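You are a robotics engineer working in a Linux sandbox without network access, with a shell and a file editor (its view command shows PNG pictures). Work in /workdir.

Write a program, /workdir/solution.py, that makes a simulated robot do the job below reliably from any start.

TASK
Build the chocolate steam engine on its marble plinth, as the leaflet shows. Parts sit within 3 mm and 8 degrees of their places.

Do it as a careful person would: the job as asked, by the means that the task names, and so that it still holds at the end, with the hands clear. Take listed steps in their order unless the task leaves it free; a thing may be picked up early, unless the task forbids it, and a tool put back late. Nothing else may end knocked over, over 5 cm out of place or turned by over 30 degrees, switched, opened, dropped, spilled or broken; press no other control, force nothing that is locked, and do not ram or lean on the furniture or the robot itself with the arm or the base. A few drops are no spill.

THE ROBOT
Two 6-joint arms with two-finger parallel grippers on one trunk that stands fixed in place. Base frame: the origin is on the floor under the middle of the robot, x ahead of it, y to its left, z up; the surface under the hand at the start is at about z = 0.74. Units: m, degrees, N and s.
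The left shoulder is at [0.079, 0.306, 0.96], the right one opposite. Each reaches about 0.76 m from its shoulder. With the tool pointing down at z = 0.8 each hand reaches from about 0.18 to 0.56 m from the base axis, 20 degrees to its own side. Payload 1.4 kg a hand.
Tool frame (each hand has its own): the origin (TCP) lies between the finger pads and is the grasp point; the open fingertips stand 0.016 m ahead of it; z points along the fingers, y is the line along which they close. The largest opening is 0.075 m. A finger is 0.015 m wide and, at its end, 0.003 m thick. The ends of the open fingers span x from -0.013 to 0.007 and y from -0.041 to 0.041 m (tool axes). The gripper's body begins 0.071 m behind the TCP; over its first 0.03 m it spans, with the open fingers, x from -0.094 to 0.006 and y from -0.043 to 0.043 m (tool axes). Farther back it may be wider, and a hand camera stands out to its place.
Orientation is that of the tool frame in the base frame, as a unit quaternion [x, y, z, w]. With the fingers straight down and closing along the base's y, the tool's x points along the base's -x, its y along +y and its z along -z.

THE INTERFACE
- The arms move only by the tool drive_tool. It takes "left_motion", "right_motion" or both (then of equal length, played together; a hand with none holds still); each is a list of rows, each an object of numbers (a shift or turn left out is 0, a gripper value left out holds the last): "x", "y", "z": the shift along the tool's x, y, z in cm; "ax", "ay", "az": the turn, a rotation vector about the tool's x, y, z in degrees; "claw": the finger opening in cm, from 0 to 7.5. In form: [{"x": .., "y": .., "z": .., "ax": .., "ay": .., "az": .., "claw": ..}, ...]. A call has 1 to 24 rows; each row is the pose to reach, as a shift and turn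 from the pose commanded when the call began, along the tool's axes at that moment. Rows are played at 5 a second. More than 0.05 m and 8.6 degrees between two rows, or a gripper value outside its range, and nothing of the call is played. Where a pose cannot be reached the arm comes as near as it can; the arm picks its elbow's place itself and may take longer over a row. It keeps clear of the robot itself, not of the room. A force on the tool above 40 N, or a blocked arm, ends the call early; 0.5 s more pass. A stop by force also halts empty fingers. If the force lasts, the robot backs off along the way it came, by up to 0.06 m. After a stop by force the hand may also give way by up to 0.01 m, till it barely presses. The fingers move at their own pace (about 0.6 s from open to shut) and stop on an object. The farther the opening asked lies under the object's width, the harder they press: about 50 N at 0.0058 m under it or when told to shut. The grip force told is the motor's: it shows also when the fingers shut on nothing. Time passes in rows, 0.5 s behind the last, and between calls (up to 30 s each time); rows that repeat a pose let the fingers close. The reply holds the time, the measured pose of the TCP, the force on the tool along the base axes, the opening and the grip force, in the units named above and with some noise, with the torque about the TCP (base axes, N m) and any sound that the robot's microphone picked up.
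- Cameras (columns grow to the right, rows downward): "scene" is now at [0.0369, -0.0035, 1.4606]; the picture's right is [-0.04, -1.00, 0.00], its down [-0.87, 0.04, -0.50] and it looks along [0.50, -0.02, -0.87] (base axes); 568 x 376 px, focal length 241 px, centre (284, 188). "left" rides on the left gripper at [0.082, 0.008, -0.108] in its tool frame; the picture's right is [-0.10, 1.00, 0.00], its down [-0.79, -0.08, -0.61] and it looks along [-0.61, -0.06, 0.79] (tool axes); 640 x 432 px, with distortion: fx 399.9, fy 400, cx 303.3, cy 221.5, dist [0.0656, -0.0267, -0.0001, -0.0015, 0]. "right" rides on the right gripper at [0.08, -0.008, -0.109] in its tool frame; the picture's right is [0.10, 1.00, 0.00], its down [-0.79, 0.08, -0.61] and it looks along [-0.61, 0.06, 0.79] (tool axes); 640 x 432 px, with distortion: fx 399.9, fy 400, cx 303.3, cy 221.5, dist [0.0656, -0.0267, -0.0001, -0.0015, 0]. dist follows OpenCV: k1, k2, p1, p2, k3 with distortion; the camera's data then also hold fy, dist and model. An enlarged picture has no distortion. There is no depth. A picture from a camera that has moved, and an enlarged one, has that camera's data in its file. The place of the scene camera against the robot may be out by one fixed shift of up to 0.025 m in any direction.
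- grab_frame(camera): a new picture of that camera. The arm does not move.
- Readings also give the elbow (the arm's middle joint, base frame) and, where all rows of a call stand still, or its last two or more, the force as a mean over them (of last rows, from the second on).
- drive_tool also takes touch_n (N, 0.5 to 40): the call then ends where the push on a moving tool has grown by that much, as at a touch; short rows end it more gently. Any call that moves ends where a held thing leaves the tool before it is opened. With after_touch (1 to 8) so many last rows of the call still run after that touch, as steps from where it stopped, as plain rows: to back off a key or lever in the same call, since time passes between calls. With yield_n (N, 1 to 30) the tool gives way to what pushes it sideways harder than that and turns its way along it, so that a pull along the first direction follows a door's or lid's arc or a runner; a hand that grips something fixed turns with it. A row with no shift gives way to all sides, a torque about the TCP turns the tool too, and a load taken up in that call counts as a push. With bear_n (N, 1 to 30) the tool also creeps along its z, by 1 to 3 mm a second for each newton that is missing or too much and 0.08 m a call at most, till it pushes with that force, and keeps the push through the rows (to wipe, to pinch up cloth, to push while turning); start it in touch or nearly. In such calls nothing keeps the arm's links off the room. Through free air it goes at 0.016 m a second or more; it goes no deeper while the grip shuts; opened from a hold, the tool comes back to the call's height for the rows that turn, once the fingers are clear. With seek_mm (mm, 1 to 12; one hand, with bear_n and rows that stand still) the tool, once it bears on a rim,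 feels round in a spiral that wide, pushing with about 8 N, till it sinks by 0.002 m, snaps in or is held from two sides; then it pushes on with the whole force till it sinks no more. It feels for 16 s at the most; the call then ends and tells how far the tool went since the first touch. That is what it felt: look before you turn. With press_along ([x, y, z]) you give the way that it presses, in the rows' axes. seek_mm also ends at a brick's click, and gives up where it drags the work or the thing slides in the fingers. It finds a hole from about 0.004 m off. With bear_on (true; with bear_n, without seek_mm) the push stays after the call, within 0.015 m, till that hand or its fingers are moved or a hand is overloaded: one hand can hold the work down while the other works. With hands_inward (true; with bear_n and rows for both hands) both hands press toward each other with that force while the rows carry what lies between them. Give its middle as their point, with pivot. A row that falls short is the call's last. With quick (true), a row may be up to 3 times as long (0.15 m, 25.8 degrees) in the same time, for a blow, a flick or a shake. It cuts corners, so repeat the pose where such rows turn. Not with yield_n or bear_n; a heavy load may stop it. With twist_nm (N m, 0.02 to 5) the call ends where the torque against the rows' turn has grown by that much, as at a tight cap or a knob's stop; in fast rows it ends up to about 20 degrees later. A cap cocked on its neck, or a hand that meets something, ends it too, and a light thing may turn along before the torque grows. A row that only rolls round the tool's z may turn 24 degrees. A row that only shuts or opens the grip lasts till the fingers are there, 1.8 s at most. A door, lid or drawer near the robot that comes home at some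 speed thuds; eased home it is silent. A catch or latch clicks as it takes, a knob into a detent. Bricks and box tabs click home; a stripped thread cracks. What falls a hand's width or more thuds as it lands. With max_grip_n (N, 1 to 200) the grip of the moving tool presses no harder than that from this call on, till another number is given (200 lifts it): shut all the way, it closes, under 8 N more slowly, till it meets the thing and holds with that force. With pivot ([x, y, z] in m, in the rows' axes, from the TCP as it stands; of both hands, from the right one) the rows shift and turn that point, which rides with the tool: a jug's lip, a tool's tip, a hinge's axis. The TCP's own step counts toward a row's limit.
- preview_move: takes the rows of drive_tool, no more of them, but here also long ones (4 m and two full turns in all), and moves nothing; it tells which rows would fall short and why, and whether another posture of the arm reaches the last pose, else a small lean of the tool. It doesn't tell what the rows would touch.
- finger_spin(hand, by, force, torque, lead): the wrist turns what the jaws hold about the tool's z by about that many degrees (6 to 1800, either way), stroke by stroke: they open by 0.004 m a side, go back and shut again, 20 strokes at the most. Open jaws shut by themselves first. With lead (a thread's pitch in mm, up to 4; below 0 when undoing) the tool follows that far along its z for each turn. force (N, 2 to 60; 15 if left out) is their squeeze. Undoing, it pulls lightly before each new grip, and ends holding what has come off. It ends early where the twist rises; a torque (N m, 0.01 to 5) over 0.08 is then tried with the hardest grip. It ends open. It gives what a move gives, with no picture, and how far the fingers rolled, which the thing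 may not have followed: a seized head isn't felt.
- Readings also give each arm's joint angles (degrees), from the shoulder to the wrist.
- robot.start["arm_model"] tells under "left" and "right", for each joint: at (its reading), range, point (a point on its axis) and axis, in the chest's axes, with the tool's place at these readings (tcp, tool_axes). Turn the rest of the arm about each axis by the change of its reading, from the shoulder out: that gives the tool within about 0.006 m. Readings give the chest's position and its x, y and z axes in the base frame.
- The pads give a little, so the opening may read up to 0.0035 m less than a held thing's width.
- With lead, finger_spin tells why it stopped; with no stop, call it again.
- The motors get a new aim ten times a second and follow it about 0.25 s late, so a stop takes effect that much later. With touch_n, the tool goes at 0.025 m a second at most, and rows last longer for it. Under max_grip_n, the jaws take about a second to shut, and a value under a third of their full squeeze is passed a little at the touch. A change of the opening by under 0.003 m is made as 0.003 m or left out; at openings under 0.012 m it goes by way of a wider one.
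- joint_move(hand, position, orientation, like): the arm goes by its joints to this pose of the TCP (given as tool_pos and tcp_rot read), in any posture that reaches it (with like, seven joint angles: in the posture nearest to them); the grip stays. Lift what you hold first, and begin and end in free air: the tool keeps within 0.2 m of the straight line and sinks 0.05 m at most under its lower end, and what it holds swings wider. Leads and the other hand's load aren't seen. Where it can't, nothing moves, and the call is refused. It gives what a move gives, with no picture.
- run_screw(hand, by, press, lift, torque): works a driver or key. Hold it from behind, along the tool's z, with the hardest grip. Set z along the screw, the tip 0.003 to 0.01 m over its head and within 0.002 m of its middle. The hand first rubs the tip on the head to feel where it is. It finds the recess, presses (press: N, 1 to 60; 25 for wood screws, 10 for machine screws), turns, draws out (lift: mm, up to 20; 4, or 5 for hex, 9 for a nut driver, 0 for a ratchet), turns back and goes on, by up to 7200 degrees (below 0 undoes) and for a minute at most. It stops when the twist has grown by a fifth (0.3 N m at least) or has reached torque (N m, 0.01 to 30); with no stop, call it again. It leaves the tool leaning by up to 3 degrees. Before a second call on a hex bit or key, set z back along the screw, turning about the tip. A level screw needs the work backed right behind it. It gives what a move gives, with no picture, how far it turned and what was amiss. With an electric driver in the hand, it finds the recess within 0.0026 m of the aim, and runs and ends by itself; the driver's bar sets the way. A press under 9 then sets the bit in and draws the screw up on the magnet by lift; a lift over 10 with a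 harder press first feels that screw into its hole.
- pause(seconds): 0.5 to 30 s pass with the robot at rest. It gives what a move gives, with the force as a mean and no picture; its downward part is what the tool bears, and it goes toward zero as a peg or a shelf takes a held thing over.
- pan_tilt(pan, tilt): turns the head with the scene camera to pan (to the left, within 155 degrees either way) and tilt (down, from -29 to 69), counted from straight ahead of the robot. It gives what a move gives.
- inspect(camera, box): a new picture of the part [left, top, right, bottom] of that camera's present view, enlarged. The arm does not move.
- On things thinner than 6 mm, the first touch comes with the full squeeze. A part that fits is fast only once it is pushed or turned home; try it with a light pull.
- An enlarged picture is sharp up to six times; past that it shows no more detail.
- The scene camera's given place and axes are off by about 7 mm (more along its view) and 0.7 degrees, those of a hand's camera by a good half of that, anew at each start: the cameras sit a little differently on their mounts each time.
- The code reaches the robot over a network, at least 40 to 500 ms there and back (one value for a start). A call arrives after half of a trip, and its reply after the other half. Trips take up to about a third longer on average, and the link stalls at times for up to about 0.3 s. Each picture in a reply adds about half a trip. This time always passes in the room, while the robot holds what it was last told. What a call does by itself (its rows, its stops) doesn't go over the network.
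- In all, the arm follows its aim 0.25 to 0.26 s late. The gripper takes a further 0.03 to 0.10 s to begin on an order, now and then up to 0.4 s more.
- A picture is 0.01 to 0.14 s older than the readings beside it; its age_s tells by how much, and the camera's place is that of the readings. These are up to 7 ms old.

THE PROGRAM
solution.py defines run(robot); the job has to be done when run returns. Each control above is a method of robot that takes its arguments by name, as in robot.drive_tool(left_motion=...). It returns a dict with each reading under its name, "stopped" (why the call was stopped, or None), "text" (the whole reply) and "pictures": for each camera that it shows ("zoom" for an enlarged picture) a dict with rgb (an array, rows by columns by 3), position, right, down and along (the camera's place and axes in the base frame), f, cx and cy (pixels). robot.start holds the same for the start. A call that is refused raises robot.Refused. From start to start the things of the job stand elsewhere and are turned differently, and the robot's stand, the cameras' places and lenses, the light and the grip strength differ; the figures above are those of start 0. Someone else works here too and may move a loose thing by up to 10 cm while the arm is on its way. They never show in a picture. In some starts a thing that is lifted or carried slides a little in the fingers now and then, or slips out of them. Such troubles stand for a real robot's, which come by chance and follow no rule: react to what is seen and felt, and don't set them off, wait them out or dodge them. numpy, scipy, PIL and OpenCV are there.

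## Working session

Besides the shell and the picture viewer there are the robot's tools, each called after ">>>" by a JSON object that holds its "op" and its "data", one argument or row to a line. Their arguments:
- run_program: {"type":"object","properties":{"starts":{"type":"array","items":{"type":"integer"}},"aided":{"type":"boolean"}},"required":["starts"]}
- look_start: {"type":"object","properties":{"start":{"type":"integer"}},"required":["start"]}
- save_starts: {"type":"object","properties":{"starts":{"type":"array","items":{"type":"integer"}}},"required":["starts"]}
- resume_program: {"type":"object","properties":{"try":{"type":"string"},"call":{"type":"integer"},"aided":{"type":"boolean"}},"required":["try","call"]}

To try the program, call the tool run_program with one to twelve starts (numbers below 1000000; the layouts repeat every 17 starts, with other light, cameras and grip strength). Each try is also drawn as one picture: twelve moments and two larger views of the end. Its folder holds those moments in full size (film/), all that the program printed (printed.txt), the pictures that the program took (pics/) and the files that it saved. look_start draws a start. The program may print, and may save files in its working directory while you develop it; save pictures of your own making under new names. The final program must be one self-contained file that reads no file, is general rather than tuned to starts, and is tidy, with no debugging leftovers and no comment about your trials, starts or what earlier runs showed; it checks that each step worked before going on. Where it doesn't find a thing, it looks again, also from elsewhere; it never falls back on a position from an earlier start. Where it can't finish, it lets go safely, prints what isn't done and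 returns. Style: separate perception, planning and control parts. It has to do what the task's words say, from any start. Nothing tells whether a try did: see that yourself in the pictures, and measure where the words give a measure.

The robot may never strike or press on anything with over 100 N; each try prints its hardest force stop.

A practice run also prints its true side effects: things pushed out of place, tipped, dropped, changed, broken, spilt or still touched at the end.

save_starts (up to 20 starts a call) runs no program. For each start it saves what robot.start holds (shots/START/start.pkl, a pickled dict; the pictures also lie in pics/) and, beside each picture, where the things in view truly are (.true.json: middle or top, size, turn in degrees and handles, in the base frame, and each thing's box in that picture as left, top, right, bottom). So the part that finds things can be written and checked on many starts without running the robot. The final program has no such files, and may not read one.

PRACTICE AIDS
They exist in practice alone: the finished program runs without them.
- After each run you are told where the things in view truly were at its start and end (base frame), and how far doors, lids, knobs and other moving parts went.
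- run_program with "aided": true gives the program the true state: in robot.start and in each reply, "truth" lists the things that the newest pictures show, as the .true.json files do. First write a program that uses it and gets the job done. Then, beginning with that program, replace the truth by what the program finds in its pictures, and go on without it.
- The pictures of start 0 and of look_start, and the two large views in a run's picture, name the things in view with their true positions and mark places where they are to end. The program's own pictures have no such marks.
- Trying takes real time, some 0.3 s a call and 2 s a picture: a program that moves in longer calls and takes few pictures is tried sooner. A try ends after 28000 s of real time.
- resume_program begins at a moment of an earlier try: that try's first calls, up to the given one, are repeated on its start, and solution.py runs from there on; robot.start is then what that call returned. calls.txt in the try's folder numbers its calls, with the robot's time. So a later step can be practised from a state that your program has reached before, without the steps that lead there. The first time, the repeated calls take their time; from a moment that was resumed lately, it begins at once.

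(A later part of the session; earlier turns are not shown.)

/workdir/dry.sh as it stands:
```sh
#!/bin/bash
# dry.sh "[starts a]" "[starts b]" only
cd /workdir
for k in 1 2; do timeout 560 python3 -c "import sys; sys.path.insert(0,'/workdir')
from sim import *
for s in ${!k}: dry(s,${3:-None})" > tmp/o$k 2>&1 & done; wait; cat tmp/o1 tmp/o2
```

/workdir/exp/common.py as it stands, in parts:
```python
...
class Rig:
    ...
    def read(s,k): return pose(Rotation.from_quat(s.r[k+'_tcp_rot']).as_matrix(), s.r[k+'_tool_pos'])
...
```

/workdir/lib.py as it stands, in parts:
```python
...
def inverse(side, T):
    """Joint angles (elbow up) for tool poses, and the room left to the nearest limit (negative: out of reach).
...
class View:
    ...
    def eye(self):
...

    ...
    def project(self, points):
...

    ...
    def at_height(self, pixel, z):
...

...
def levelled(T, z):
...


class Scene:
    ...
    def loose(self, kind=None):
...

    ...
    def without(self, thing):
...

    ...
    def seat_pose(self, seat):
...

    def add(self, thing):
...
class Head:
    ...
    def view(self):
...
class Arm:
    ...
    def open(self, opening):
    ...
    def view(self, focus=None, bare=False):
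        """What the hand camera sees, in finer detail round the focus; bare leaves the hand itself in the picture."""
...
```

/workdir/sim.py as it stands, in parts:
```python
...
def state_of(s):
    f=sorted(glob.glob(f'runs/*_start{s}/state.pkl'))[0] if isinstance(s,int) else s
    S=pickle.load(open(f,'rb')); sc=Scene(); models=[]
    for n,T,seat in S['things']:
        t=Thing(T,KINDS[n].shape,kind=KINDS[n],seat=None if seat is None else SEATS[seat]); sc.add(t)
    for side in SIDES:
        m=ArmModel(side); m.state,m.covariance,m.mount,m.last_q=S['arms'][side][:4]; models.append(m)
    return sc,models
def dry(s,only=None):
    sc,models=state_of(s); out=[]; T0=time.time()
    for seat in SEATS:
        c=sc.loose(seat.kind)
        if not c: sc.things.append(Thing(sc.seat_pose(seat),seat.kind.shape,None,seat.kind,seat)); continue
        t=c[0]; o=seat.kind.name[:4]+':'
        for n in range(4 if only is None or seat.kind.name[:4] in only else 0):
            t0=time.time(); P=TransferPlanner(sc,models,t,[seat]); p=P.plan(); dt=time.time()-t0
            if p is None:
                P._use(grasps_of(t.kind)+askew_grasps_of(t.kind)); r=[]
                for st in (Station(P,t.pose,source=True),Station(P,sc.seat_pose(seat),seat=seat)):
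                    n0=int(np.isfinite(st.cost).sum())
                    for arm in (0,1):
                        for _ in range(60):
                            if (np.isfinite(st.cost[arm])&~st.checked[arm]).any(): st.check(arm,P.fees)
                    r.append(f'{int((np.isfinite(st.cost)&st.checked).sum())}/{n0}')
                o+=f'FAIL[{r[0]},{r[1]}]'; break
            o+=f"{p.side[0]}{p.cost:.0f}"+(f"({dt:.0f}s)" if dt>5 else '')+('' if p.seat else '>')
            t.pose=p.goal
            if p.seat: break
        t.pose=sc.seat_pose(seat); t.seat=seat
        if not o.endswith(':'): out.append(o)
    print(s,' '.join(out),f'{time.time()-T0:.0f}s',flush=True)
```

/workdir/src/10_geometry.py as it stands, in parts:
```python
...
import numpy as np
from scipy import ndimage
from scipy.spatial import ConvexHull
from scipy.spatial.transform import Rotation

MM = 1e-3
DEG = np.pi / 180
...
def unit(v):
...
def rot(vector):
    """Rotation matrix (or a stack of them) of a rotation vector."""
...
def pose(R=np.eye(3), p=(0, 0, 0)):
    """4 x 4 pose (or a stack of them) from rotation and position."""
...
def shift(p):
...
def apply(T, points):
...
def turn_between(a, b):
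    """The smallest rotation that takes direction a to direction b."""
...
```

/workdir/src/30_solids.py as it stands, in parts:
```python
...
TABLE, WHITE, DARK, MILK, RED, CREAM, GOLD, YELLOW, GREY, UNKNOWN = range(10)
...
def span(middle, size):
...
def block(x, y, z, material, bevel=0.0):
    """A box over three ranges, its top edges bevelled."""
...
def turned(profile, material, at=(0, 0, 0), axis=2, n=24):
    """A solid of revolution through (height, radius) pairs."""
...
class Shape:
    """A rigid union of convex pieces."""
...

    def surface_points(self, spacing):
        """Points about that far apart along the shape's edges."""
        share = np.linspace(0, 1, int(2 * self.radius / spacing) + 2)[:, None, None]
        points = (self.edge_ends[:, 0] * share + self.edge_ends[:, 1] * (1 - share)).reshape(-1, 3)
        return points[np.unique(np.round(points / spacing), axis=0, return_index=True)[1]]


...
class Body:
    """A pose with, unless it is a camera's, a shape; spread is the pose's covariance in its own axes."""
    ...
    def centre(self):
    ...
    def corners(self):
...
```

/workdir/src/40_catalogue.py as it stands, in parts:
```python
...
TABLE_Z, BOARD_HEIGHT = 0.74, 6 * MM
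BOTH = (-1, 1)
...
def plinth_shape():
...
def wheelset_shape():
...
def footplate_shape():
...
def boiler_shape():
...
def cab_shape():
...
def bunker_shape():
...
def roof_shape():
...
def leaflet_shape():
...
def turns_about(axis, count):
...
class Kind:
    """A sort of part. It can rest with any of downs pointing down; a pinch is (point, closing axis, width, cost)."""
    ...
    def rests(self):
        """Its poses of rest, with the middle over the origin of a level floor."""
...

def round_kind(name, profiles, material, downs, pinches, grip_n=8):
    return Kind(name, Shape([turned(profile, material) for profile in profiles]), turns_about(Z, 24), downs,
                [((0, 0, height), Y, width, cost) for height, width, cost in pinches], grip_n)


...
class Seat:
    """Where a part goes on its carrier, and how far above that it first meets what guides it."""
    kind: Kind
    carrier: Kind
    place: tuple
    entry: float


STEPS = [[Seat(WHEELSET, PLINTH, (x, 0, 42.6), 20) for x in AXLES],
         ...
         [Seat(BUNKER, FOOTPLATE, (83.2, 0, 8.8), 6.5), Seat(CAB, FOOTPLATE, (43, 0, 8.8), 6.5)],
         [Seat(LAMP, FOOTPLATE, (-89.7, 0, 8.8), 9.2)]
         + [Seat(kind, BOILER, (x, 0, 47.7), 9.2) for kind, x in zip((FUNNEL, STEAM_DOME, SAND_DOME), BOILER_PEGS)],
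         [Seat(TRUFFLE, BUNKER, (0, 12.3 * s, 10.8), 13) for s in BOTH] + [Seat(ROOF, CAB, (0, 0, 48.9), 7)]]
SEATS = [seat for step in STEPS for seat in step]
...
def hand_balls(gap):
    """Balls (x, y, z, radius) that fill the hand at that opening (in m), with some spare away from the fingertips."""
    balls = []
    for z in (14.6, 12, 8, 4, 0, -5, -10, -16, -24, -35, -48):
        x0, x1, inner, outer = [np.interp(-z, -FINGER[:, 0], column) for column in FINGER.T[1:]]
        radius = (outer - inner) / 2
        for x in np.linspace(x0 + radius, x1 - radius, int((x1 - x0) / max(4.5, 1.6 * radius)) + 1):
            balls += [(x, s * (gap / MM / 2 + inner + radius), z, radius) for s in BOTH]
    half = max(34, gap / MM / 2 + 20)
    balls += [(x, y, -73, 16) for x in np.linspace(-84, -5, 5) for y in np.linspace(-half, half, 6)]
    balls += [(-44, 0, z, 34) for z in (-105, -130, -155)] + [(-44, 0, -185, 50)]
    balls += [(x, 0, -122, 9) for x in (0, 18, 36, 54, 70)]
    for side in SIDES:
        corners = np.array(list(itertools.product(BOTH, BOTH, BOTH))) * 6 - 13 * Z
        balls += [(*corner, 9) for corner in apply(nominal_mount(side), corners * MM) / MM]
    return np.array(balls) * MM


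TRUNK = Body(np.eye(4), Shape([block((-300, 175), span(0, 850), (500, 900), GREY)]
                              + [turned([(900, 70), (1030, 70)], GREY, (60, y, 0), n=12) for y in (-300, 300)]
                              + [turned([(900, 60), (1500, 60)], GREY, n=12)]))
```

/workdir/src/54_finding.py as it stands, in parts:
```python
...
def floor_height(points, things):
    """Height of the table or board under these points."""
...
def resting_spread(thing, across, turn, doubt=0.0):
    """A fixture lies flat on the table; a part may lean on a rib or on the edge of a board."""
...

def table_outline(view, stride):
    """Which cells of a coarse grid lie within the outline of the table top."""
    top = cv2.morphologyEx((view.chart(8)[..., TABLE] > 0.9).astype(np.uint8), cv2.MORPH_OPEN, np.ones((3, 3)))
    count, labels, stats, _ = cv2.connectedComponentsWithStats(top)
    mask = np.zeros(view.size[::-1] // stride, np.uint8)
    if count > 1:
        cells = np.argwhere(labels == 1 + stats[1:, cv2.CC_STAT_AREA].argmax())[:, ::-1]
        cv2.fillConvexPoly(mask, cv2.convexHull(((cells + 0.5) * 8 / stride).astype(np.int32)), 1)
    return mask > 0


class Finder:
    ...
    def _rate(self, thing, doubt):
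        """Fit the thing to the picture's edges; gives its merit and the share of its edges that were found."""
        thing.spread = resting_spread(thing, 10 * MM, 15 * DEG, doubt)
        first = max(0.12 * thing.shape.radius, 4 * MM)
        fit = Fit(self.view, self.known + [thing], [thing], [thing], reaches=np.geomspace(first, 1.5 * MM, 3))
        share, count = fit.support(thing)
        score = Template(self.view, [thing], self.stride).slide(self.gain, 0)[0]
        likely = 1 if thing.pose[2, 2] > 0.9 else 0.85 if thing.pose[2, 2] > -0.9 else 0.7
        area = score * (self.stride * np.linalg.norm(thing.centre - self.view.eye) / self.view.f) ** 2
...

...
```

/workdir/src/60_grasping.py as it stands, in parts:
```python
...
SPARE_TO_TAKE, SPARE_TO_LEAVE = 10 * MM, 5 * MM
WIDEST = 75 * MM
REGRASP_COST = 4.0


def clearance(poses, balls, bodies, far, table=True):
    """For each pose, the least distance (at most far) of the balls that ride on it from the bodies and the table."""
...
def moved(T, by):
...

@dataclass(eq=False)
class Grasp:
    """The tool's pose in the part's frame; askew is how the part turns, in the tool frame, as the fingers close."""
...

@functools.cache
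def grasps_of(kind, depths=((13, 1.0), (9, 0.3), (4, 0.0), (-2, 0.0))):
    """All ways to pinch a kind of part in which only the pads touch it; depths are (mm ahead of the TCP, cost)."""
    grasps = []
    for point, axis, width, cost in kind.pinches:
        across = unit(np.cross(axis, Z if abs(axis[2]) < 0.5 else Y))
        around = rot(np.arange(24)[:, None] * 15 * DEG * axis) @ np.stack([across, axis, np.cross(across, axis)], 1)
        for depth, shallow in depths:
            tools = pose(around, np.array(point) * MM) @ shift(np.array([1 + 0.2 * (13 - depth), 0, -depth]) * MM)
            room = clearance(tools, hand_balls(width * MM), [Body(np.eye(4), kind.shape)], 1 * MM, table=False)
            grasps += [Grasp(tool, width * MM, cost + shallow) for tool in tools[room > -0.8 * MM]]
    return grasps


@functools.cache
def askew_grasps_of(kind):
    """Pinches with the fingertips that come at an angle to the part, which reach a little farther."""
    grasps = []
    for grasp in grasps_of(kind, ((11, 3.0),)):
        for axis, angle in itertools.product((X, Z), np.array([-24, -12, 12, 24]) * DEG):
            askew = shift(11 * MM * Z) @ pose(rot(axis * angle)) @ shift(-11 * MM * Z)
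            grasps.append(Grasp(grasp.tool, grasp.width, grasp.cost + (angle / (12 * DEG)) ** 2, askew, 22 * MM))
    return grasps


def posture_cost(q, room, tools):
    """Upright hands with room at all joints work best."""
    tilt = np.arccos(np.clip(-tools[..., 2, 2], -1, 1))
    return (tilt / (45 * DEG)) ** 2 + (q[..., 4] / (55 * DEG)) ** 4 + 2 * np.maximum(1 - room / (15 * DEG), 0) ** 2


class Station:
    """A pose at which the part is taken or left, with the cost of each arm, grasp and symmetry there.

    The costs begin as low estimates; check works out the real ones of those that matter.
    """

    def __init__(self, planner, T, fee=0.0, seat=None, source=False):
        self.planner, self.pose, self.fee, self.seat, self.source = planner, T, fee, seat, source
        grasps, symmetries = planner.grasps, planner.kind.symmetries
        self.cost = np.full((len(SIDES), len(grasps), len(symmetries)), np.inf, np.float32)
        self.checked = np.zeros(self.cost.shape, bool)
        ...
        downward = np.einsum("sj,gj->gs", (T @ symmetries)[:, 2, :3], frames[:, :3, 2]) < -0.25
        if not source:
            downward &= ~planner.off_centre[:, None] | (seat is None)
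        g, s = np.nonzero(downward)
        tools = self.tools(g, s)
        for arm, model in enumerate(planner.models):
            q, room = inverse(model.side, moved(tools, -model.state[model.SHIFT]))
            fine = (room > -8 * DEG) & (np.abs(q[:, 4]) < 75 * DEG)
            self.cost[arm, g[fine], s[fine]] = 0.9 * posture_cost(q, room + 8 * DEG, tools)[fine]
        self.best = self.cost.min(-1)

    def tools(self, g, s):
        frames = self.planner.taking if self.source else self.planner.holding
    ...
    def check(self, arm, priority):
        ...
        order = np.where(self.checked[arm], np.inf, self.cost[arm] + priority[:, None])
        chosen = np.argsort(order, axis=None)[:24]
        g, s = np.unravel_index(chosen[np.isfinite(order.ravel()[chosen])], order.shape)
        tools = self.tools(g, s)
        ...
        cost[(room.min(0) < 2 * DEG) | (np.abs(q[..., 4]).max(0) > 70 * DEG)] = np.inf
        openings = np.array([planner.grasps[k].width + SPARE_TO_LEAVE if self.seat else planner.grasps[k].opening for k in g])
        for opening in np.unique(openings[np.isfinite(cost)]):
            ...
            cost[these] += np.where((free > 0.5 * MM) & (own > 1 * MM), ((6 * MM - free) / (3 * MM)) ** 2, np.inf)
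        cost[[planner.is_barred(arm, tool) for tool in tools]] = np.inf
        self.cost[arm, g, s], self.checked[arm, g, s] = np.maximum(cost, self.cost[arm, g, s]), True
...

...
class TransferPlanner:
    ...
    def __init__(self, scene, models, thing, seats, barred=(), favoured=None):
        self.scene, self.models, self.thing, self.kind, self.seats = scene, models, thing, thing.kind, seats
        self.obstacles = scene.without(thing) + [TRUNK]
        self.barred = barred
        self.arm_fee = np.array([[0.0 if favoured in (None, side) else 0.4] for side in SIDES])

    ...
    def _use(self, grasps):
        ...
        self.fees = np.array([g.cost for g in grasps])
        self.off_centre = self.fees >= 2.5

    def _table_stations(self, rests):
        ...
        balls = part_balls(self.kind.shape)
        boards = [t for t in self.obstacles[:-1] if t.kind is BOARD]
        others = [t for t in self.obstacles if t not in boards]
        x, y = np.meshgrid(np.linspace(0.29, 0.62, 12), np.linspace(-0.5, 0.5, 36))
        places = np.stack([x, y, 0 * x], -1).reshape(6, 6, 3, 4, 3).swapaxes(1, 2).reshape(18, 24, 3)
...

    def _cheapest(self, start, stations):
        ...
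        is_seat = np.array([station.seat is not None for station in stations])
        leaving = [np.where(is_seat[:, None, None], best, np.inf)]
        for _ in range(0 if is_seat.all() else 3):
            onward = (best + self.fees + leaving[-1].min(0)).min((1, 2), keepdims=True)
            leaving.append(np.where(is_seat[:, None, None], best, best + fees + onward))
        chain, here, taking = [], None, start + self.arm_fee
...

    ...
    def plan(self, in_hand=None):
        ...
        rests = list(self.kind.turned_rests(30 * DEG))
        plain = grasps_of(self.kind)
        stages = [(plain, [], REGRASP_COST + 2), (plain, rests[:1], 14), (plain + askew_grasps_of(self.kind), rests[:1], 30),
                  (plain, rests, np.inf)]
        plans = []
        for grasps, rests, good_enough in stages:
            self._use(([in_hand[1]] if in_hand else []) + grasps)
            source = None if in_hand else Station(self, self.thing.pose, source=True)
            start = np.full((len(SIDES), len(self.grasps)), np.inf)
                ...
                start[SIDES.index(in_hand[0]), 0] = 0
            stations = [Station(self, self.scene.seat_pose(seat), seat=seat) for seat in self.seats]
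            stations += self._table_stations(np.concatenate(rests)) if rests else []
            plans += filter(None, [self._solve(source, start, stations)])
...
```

```bash
cd /workdir && python3 - <<'E'
s=open('src/40_catalogue.py').read()
a=s.index('def round_kind'); b=s.index('@dataclass(eq=False)\nclass Seat')
s=s[:a]+'''def both_ways(pinches):
    return [(point, s * axis, width, cost) for point, axis, width, cost in pinches for s in BOTH]


def round_peg(point, width, cost):
    return [(point, axis, width, cost) for axis in turns_about(Z, 12)[:6, :3, 1]]


def box_pinches(length, width, heights):
    """Across the middle of a box at these (height, cost), and near its upper corners."""
    top = max(heights)[0] + 2
    return ([((0, 0, z), axis, size, cost) for axis, size in ((X, length), (Y, width)) for z, cost in heights]
            + [((s * (length / 2 - 6), 0, top), Y, width, 2) for s in BOTH]
            + [((0, s * (width / 2 - 6), top), X, length, 2) for s in BOTH])


def round_kind(name, profiles, material, downs, pinches, grip_n=8):
    return Kind(name, Shape([turned(profile, material) for profile in profiles]), turns_about(Z, 24), downs,
                [((0, 0, height), Y, width, cost) for height, width, cost in pinches], grip_n)


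AXLES, BOILER_PEGS = (-56.2, -8.2, 56.2), (-32.4, -2.3, 26.85)
ONCE, TWICE = turns_about(Z, 1), turns_about(Z, 2)
LEAFLET = Kind("leaflet", leaflet_shape(), ONCE, [-Z], [], enough_support=0.3)
BOARD = Kind("board", Shape([block(span(0, 267.6), span(0, 246.8), (0, 6), WHITE)]), TWICE, [-Z], [])
PLINTH = Kind("plinth", plinth_shape(), ONCE, [-Z], [])
WHEELSET = Kind("wheelset", wheelset_shape(), (TWICE[:, None] @ turns_about(Y, 24)).reshape(-1, 4, 4), [-Z, Y],
                [((0, 0, 0), Y, 51.2, 0), ((0, 21.8, 0), X, 33.2, 1), ((0, 0, 0), X, 8.4, 1)])
FOOTPLATE = Kind("footplate", footplate_shape(), ONCE, [-Z, Z, Y, -Y], both_ways(
    [((2 + x, 0, 6), Y, 53.9, (x / 18) ** 2) for x in (0, -15, 15, -30, 30, -60, 60)]
    + [((-6.8, 0, 12.6), X, 27.2, 4), ((0, 0, 12.6), Y, 22.3, 4)]), 25)
BOILER = Kind("boiler", boiler_shape(), ONCE, [-Z, X, -X, (0, 1, -0.26), (0, -1, -0.26)], both_ways(
    [((x, 0, 25.7), Y, 42, (x / 14) ** 2) for x in (0, -12, 12, -28, 28)]
    + [((0, 0, 25.7), rot(a * DEG * X) @ Y, 42, (a / 20) ** 2) for a in (-30, -15, 15, 30)]
    + [((-2.3, 0, 28.4), Z, 56.9, 3)] + round_peg((-2.3, 0, 52), 7.3, 5)), 25)
CAB = Kind("cab", cab_shape(), TWICE, [-Z, Z, X, Y], box_pinches(42.3, 48.3, [(10, 0.5), (26, 0), (50, 0.5)])
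           + [((s * 11, 22.2, 52), t * Y, 3.8, 4) for s in BOTH for t in BOTH]
           + [((19.2, s * 14, 52), t * X, 3.8, 4) for s in BOTH for t in BOTH], 12)
BUNKER = Kind("bunker", bunker_shape(), TWICE, [-Z, Z, X, Y], box_pinches(32.1, 53.2, [(12, 0), (18, 0.3)]), 12)
ROOF = Kind("roof", roof_shape(), TWICE, [-Z, Z, X],
            [((0, y, z), X, 48, (y / 12) ** 2) for y, z in ((0, 12.5), (-12, 12), (12, 12), (-20, 11), (20, 11))]
            + [((x, 0, 9), Y, 54, 1 + (x / 14) ** 2) for x in (0, -18, 18)], 12)
FUNNEL = round_kind("funnel", [[(0, 8.65), (21.8, 8.65)], [(21.8, 8.65), (31.5, 12.6), (37.3, 13)]], DARK,
                    [-Z, Z, (1, 0, -0.125)], [(33, 25.8, 0), (12, 17.3, 0)])
STEAM_DOME = round_kind("steam dome", [[(0, 11.4), (12.6, 11.4), (18.5, 9.1), (20.7, 6.5), (22, 3)]], GOLD,
                        [-Z, X], [(8, 22.8, 0), (11, 22.8, 1)])
SAND_DOME = round_kind("sand dome", [[(0, 9), (12.9, 9), (17, 5)]], CREAM, [-Z, Z, X], [(8, 18, 0), (11, 18, 1)])
LAMP = round_kind("lamp", [[(0, 8), (15.9, 8), (20.8, 4)]], YELLOW, [-Z, Z, X], [(10, 16, 0), (13.5, 16, 0.7)])
TRUFFLE = round_kind("truffle", [[(0, 7.9), (3, 10), (17.9, 10), (23, 7.8), (24, 3)]], DARK, [-Z, X],
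                     [(12, 20, 0), (16, 20, 0.3)], 5)


'''+s[b:]
s=s.replace('''    """Where a part goes on its carrier, and how far above that it first meets what guides it."""''','''    """Where a part goes on its carrier, how far above that it first meets what guides it, and from what heights
    it may slide home by itself where the fingers have no room to go all the way."""''')
s=s.replace("    entry: float\n","    entry: float\n    slides: tuple = ()\n")
s=s.replace("Seat(LAMP, FOOTPLATE, (-89.7, 0, 8.8), 9.2)","Seat(LAMP, FOOTPLATE, (-89.7, 0, 8.8), 9.2, (4, 7))")
s=s.replace("(x, 0, 47.7), 9.2)","(x, 0, 47.7), 9.2, (5,))")
s=s.replace("(0, 12.3 * s, 10.8), 13)","(0, 12.3 * s, 10.8), 13, (4, 8, 11))")
s=s.replace("* 6 - 13 * Z\n        balls += [(*corner, 9)","* 7 - 13 * Z\n        balls += [(*corner, 7)")
open('src/40_catalogue.py','w').write(s)

s=open('src/54_finding.py').read()
s=s.replace('''def table_outline''','''def leaning(T, shape, things):
    """The pose that a part takes when let down from a level pose onto the table and the boards."""
    middle = apply(T, shape.centre)
    points = apply(T, shape.surface_points(3 * MM))
    floor = floor_height(points, things)
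    if np.ptp(floor) == 0:
        return shift((floor - points[:, 2]).max() * Z) @ T
    rise, *slopes = linprog([1, 0, 0], -np.column_stack([np.ones(len(points)), (points - middle)[:, :2]]) / MM,
                            (points[:, 2] - floor) / MM, bounds=[(None, None)] + [(-0.3, 0.3)] * 2).x
    return pose(turn_between(Z, [-slopes[0], -slopes[1], 1]), middle + rise * Z) @ shift(-middle) @ T


def table_outline''')
s=s.replace('''        thing.spread = resting_spread(thing, 10 * MM, 15 * DEG, doubt)
''','''        if self.kind.pinches:
            pixel = self.view.project(thing.centre)
            thing.pose = leaning(thing.pose, thing.shape, self.known)
            thing.pose = shift(self.view.at_height(pixel, thing.centre[2]) - thing.centre) @ thing.pose
        thing.spread = resting_spread(thing, 10 * MM, 15 * DEG, doubt)
''')
open('src/54_finding.py','w').write(s)
s=open('src/10_geometry.py').read()
s=s.replace("from scipy import ndimage\nfrom scipy.spatial import ConvexHull\n","from scipy.optimize import linprog\n")
open('src/10_geometry.py','w').write(s)
s=open('src/30_solids.py').read()
s=s.replace("    def surface_points(self, spacing):","    @functools.cache\n    def surface_points(self, spacing):")
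open('src/30_solids.py','w').write(s)

s=open('src/60_grasping.py').read()
a=s.index('@functools.cache\ndef grasps_of'); b=s.index('def posture_cost')
s=s[:a]+'''@functools.cache
def grasps_of(kind, step, depths=((13, 1.0), (9, 0.3), (4, 0.0), (-2, 0.0))):
    """All ways, step apart, to pinch a part so that only the pads touch it; depths are (mm ahead of the TCP, cost)."""
    grasps = []
    for point, axis, width, cost in kind.pinches:
        across = unit(np.cross(axis, Z if abs(axis[2]) < 0.7 else Y))
        around = rot(np.arange(0, 2 * np.pi - 1e-6, step)[:, None] * axis) @ np.stack([across, axis, np.cross(across, axis)], 1)
        for depth, shallow in depths:
            tools = pose(around, np.array(point) * MM) @ shift(np.array([0.3 * (13 - depth) - 1, 0, -depth]) * MM)
            room = clearance(tools, hand_balls(width * MM), [Body(np.eye(4), kind.shape)], 1 * MM, table=False)
            grasps += [Grasp(tool, width * MM, cost + shallow) for tool in tools[room > -0.8 * MM]]
    return grasps


def above_table(tools):
    """A quick test of whether the fingertips, the hand's body and its camera stay above the table."""
    return (tools[..., 2, :3] @ HAND_CORNERS.T).min(-1) + tools[..., 2, 3] > TABLE_Z


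def reaching_grasps(thing, models, most=400):
    """For a part at the edge of reach: fingertip pinches in fine steps, which may also come at it askew."""
    grasps = grasps_of(thing.kind, 3 * DEG, ((12.5, 1.0),))
    turns = np.array([(a, 0, b) for a in range(-30, 31, 10) for b in range(-30, 31, 10) if np.hypot(a, b) < 33]) * DEG
    askew = shift(12.5 * MM * Z) @ pose(rot(turns)) @ shift(-12.5 * MM * Z)
    square = thing.pose @ thing.kind.symmetries[:, None] @ np.array([g.tool for g in grasps])
    s, g = np.nonzero(square[..., 2, 2] < -0.1)
    tools = square[s, g, None] @ askew
    room = np.max([inverse(m.side, moved(tools, -m.state[m.SHIFT]))[1] for m in models], 0) / DEG
    boards = shift(-(floor_height(thing.centre, []) - TABLE_Z) * Z)
    fees = np.array([grasp.cost for grasp in grasps])[g, None] + (np.linalg.norm(turns, axis=1) / (12 * DEG)) ** 2
    worth = np.where((room > -3) & above_table(boards @ tools), fees + 6 * np.maximum(1 - room / 15, 0) ** 2, np.inf)
    best = np.full((len(grasps), len(turns)), np.inf)
    np.minimum.at(best, g, worth)
    chosen = np.argsort(best, axis=None)[:min(most, np.isfinite(best).sum())]
    return [Grasp(grasps[k].tool, grasps[k].width, grasps[k].cost + (np.linalg.norm(turns[a]) / (12 * DEG)) ** 2, askew[a],
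                  SPARE_TO_TAKE + 0.7 * min(grasps[k].width, 40 * MM) * np.linalg.norm(turns[a]))
            for k, a in zip(*np.unravel_index(chosen, best.shape))]


'''.replace("    boards = shift(-(floor_height(thing.centre, []) - TABLE_Z) * Z)\n","").replace("boards @ tools","tools")+s[b:]
s=s.replace("REGRASP_COST = 4.0\n","""REGRASP_COST = 4.0
HAND_CORNERS = np.array([(x, y, z) for y in (-1, 1) for x, y, z in (
    (4, 5 * y, 15), (-6, 5 * y, 13), (-18, 5 * y, 0), (-95, 45 * y, -62), (6, 45 * y, -62), (90, 18 * y, -103))]) * MM
""")
s=s.replace('''        if not source:
            downward &= ~planner.off_centre[:, None] | (seat is None)
        g, s = np.nonzero(downward)
        tools = self.tools(g, s)
''','''        g, s = np.nonzero(downward)
        tools = self.tools(g, s)
        high = above_table(tools)
        g, s, tools = g[high], s[high], tools[high]
''')
s=s.replace("< -0.25\n","< -0.15\n")
s=s.replace("        self.best = self.cost.min(-1)\n\n    def tools","        self.best, self.batch = self.cost.min(-1), 12\n\n    def tools")
s=s.replace("        chosen = np.argsort(order, axis=None)[:24]\n","        self.batch = min(2 * self.batch, 200)\n        chosen = np.argsort(order, axis=None)[:self.batch]\n")
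a=s.index("        openings = np.array("); b=s.index("        cost[[planner.is_barred")
s=s[:a]+'''        openings = np.round([planner.grasps[k].width + SPARE_TO_LEAVE if not self.source else planner.grasps[k].opening
                             for k in g], 3)
        for opening in np.unique(openings[np.isfinite(cost)]):
            these, balls = np.flatnonzero((openings == opening) & np.isfinite(cost)), hand_balls(opening)
            floor = clearance(sweep[0, these], balls, planner.boards, 3 * MM)
            cost[these] += crowding(floor, 3 * MM, 0.3 * MM)
            for poses, bodies, wanted, least in ((sweep[:1], planner.obstacles, 5 * MM, planner.least_room),
                                                 (sweep[:4], [Body(self.pose, planner.kind.shape)], 1.5 * MM, 0.7 * MM),
                                                 (sweep, planner.obstacles, 3 * MM, planner.least_room)):
                these = these[np.isfinite(cost[these])]
                if len(these):
                    cost[these] += crowding(clearance(poses[:, these], balls, bodies, wanted, False).min(0), wanted, least)
'''+s[b:]
s=s.replace('''class Station:''','''def crowding(room, wanted, least):
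    return np.where(room > least, ((wanted - room) / (2.5 * MM)) ** 2, np.inf)


class Station:''')
s=s.replace('''        self.obstacles = scene.without(thing) + [TRUNK]
''','''        self.boards = [t for t in scene.things if t.kind is BOARD]
        self.obstacles = [t for t in scene.without(thing) if t.kind is not BOARD] + [TRUNK]
        self.least_room = 0.3 * MM
''')
s=s.replace('''        self.off_centre = self.fees >= 2.5
''','')
s=s.replace('''        boards = [t for t in self.obstacles[:-1] if t.kind is BOARD]
        others = [t for t in self.obstacles if t not in boards]
''','''        boards, others = self.boards, self.obstacles
''')
s=s.replace("        leaving = [np.where(is_seat[:, None, None], best, np.inf)]\n","        leaving = [np.where(is_seat[:, None, None], best + fees, np.inf)]\n")
s=s.replace("np.where(is_seat[:, None, None], best, best + fees + onward))","best + fees + np.where(is_seat[:, None, None], 0, onward))")
a=s.index("        plain = grasps_of(self.kind)"); b=s.index("        plans = []")
s=s[:a]+'''        stages = [(15, False, [], REGRASP_COST + 2), (15, False, rests[:1], 14), (5, not in_hand, rests[:1], 40),
                  (15, False, rests, np.inf)]
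'''+s[b:]
s=s.replace('''        for grasps, rests, good_enough in stages:
            self._use(([in_hand[1]] if in_hand else []) + grasps)
''','''        for step, reaching, rests, good_enough in stages:
            self._use(([in_hand[1]] if in_hand else []) + grasps_of(self.kind, step * DEG)
                      + (reaching_grasps(self.thing, self.models) if reaching else []))
''')
s=s.replace('''            stations = [Station(self, self.scene.seat_pose(seat), seat=seat) for seat in self.seats]
''','''            stations = [Station(self, moved(self.scene.seat_pose(seat), height * MM * Z), (height / 5) ** 2, seat)
                        for seat in self.seats for height in (0, *seat.slides)]
''')
open('src/60_grasping.py','w').write(s)
s=open('sim.py').read()
s=s.replace("grasps_of(t.kind)+askew_grasps_of(t.kind)","grasps_of(t.kind,5*DEG)+reaching_grasps(t,models)").replace("Station(P,sc.seat_pose(seat),seat=seat)","Station(P,moved(sc.seat_pose(seat),max((0,*seat.slides))*MM*Z),seat=seat)")
s=s.replace("; sc.add(t)\n","; sc.add(t)\n    for t in sc.loose():\n        if t.pose[2,2]>.9 and isinstance(s,int): t.pose=leaning(levelled(t.pose,t.pose[2,3]),t.shape,sc.things)\n")
open('sim.py','w').write(s)
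E
python3 build.py; ./dry.sh "[1,2,4,7]" "[8,10,14,15,16]"
```

```text
1 whee:l0 whee:l0 whee:l0 foot:l1 boil:l8(14s) bunk:l1 cab:l2 lamp:r3(18s) funn:r2 stea:r4 sand:r2 truf:l2 truf:l2 roof:l2 38s
2 whee:l0 whee:l0 whee:l0 foot:l6 boil:l0 bunk:r10 cab:l1 lamp:r1 funn:r1 stea:r4 sand:l2 truf:r14>l5 truf:r17(13s)>l5 roof:l2 24s
4 whee:l6 whee:l6 whee:l4 foot:FAIL[66/476,0/12] boil:l6 bunk:r11(8s)>l2 cab:r8>l4 lamp:r5 funn:l2 stea:l3 sand:l3 truf:r9>l5 truf:l5 roof:l2 20s
7 whee:l0 whee:l0 whee:l1 foot:l7>l2 boil:FAIL[2/404,655/1082] bunk:r8 cab:r12(5s) lamp:r1 funn:r1 stea:r2 sand:l2 truf:r15(10s) truf:FAIL[0/49,0/1662] roof:l6 50s
8 whee:l6>l0 whee:l0 whee:l0 foot:l10>l1 boil:l7(16s) bunk:r5 cab:l0 lamp:FAIL[1572/3654,0/13647] funn:l0 stea:l1 sand:l2 truf:l3 truf:l2 roof:l0 76s
10 whee:l0 whee:l0 whee:r0 foot:l14>l2 boil:l6 bunk:r4 cab:r15 lamp:r8>l1 funn:r3 stea:l2 sand:r2 truf:r3 truf:r5 roof:l1 18s
14 whee:l0 whee:l0 whee:l4 foot:l1 boil:l0 bunk:l1 cab:r2 lamp:r5>l1 funn:l1 stea:l1 sand:r3 truf:r3 truf:r5 roof:l5 7s
15 whee:l0 whee:l1 whee:r0 foot:l4 boil:FAIL[0/574,919/1937] bunk:r1 cab:r1 lamp:r6>l2 funn:r1 stea:r3 truf:r2 truf:r10 roof:r1 27s
16 whee:l1 whee:l6 whee:l0 foot:l7>l2 boil:l3 bunk:r1 cab:r1 lamp:FAIL[7030/8991,0/1933] funn:r2 stea:r3 sand:r3 truf:r3 truf:l3 roof:FAIL[0/5,894/1309] 15s
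```

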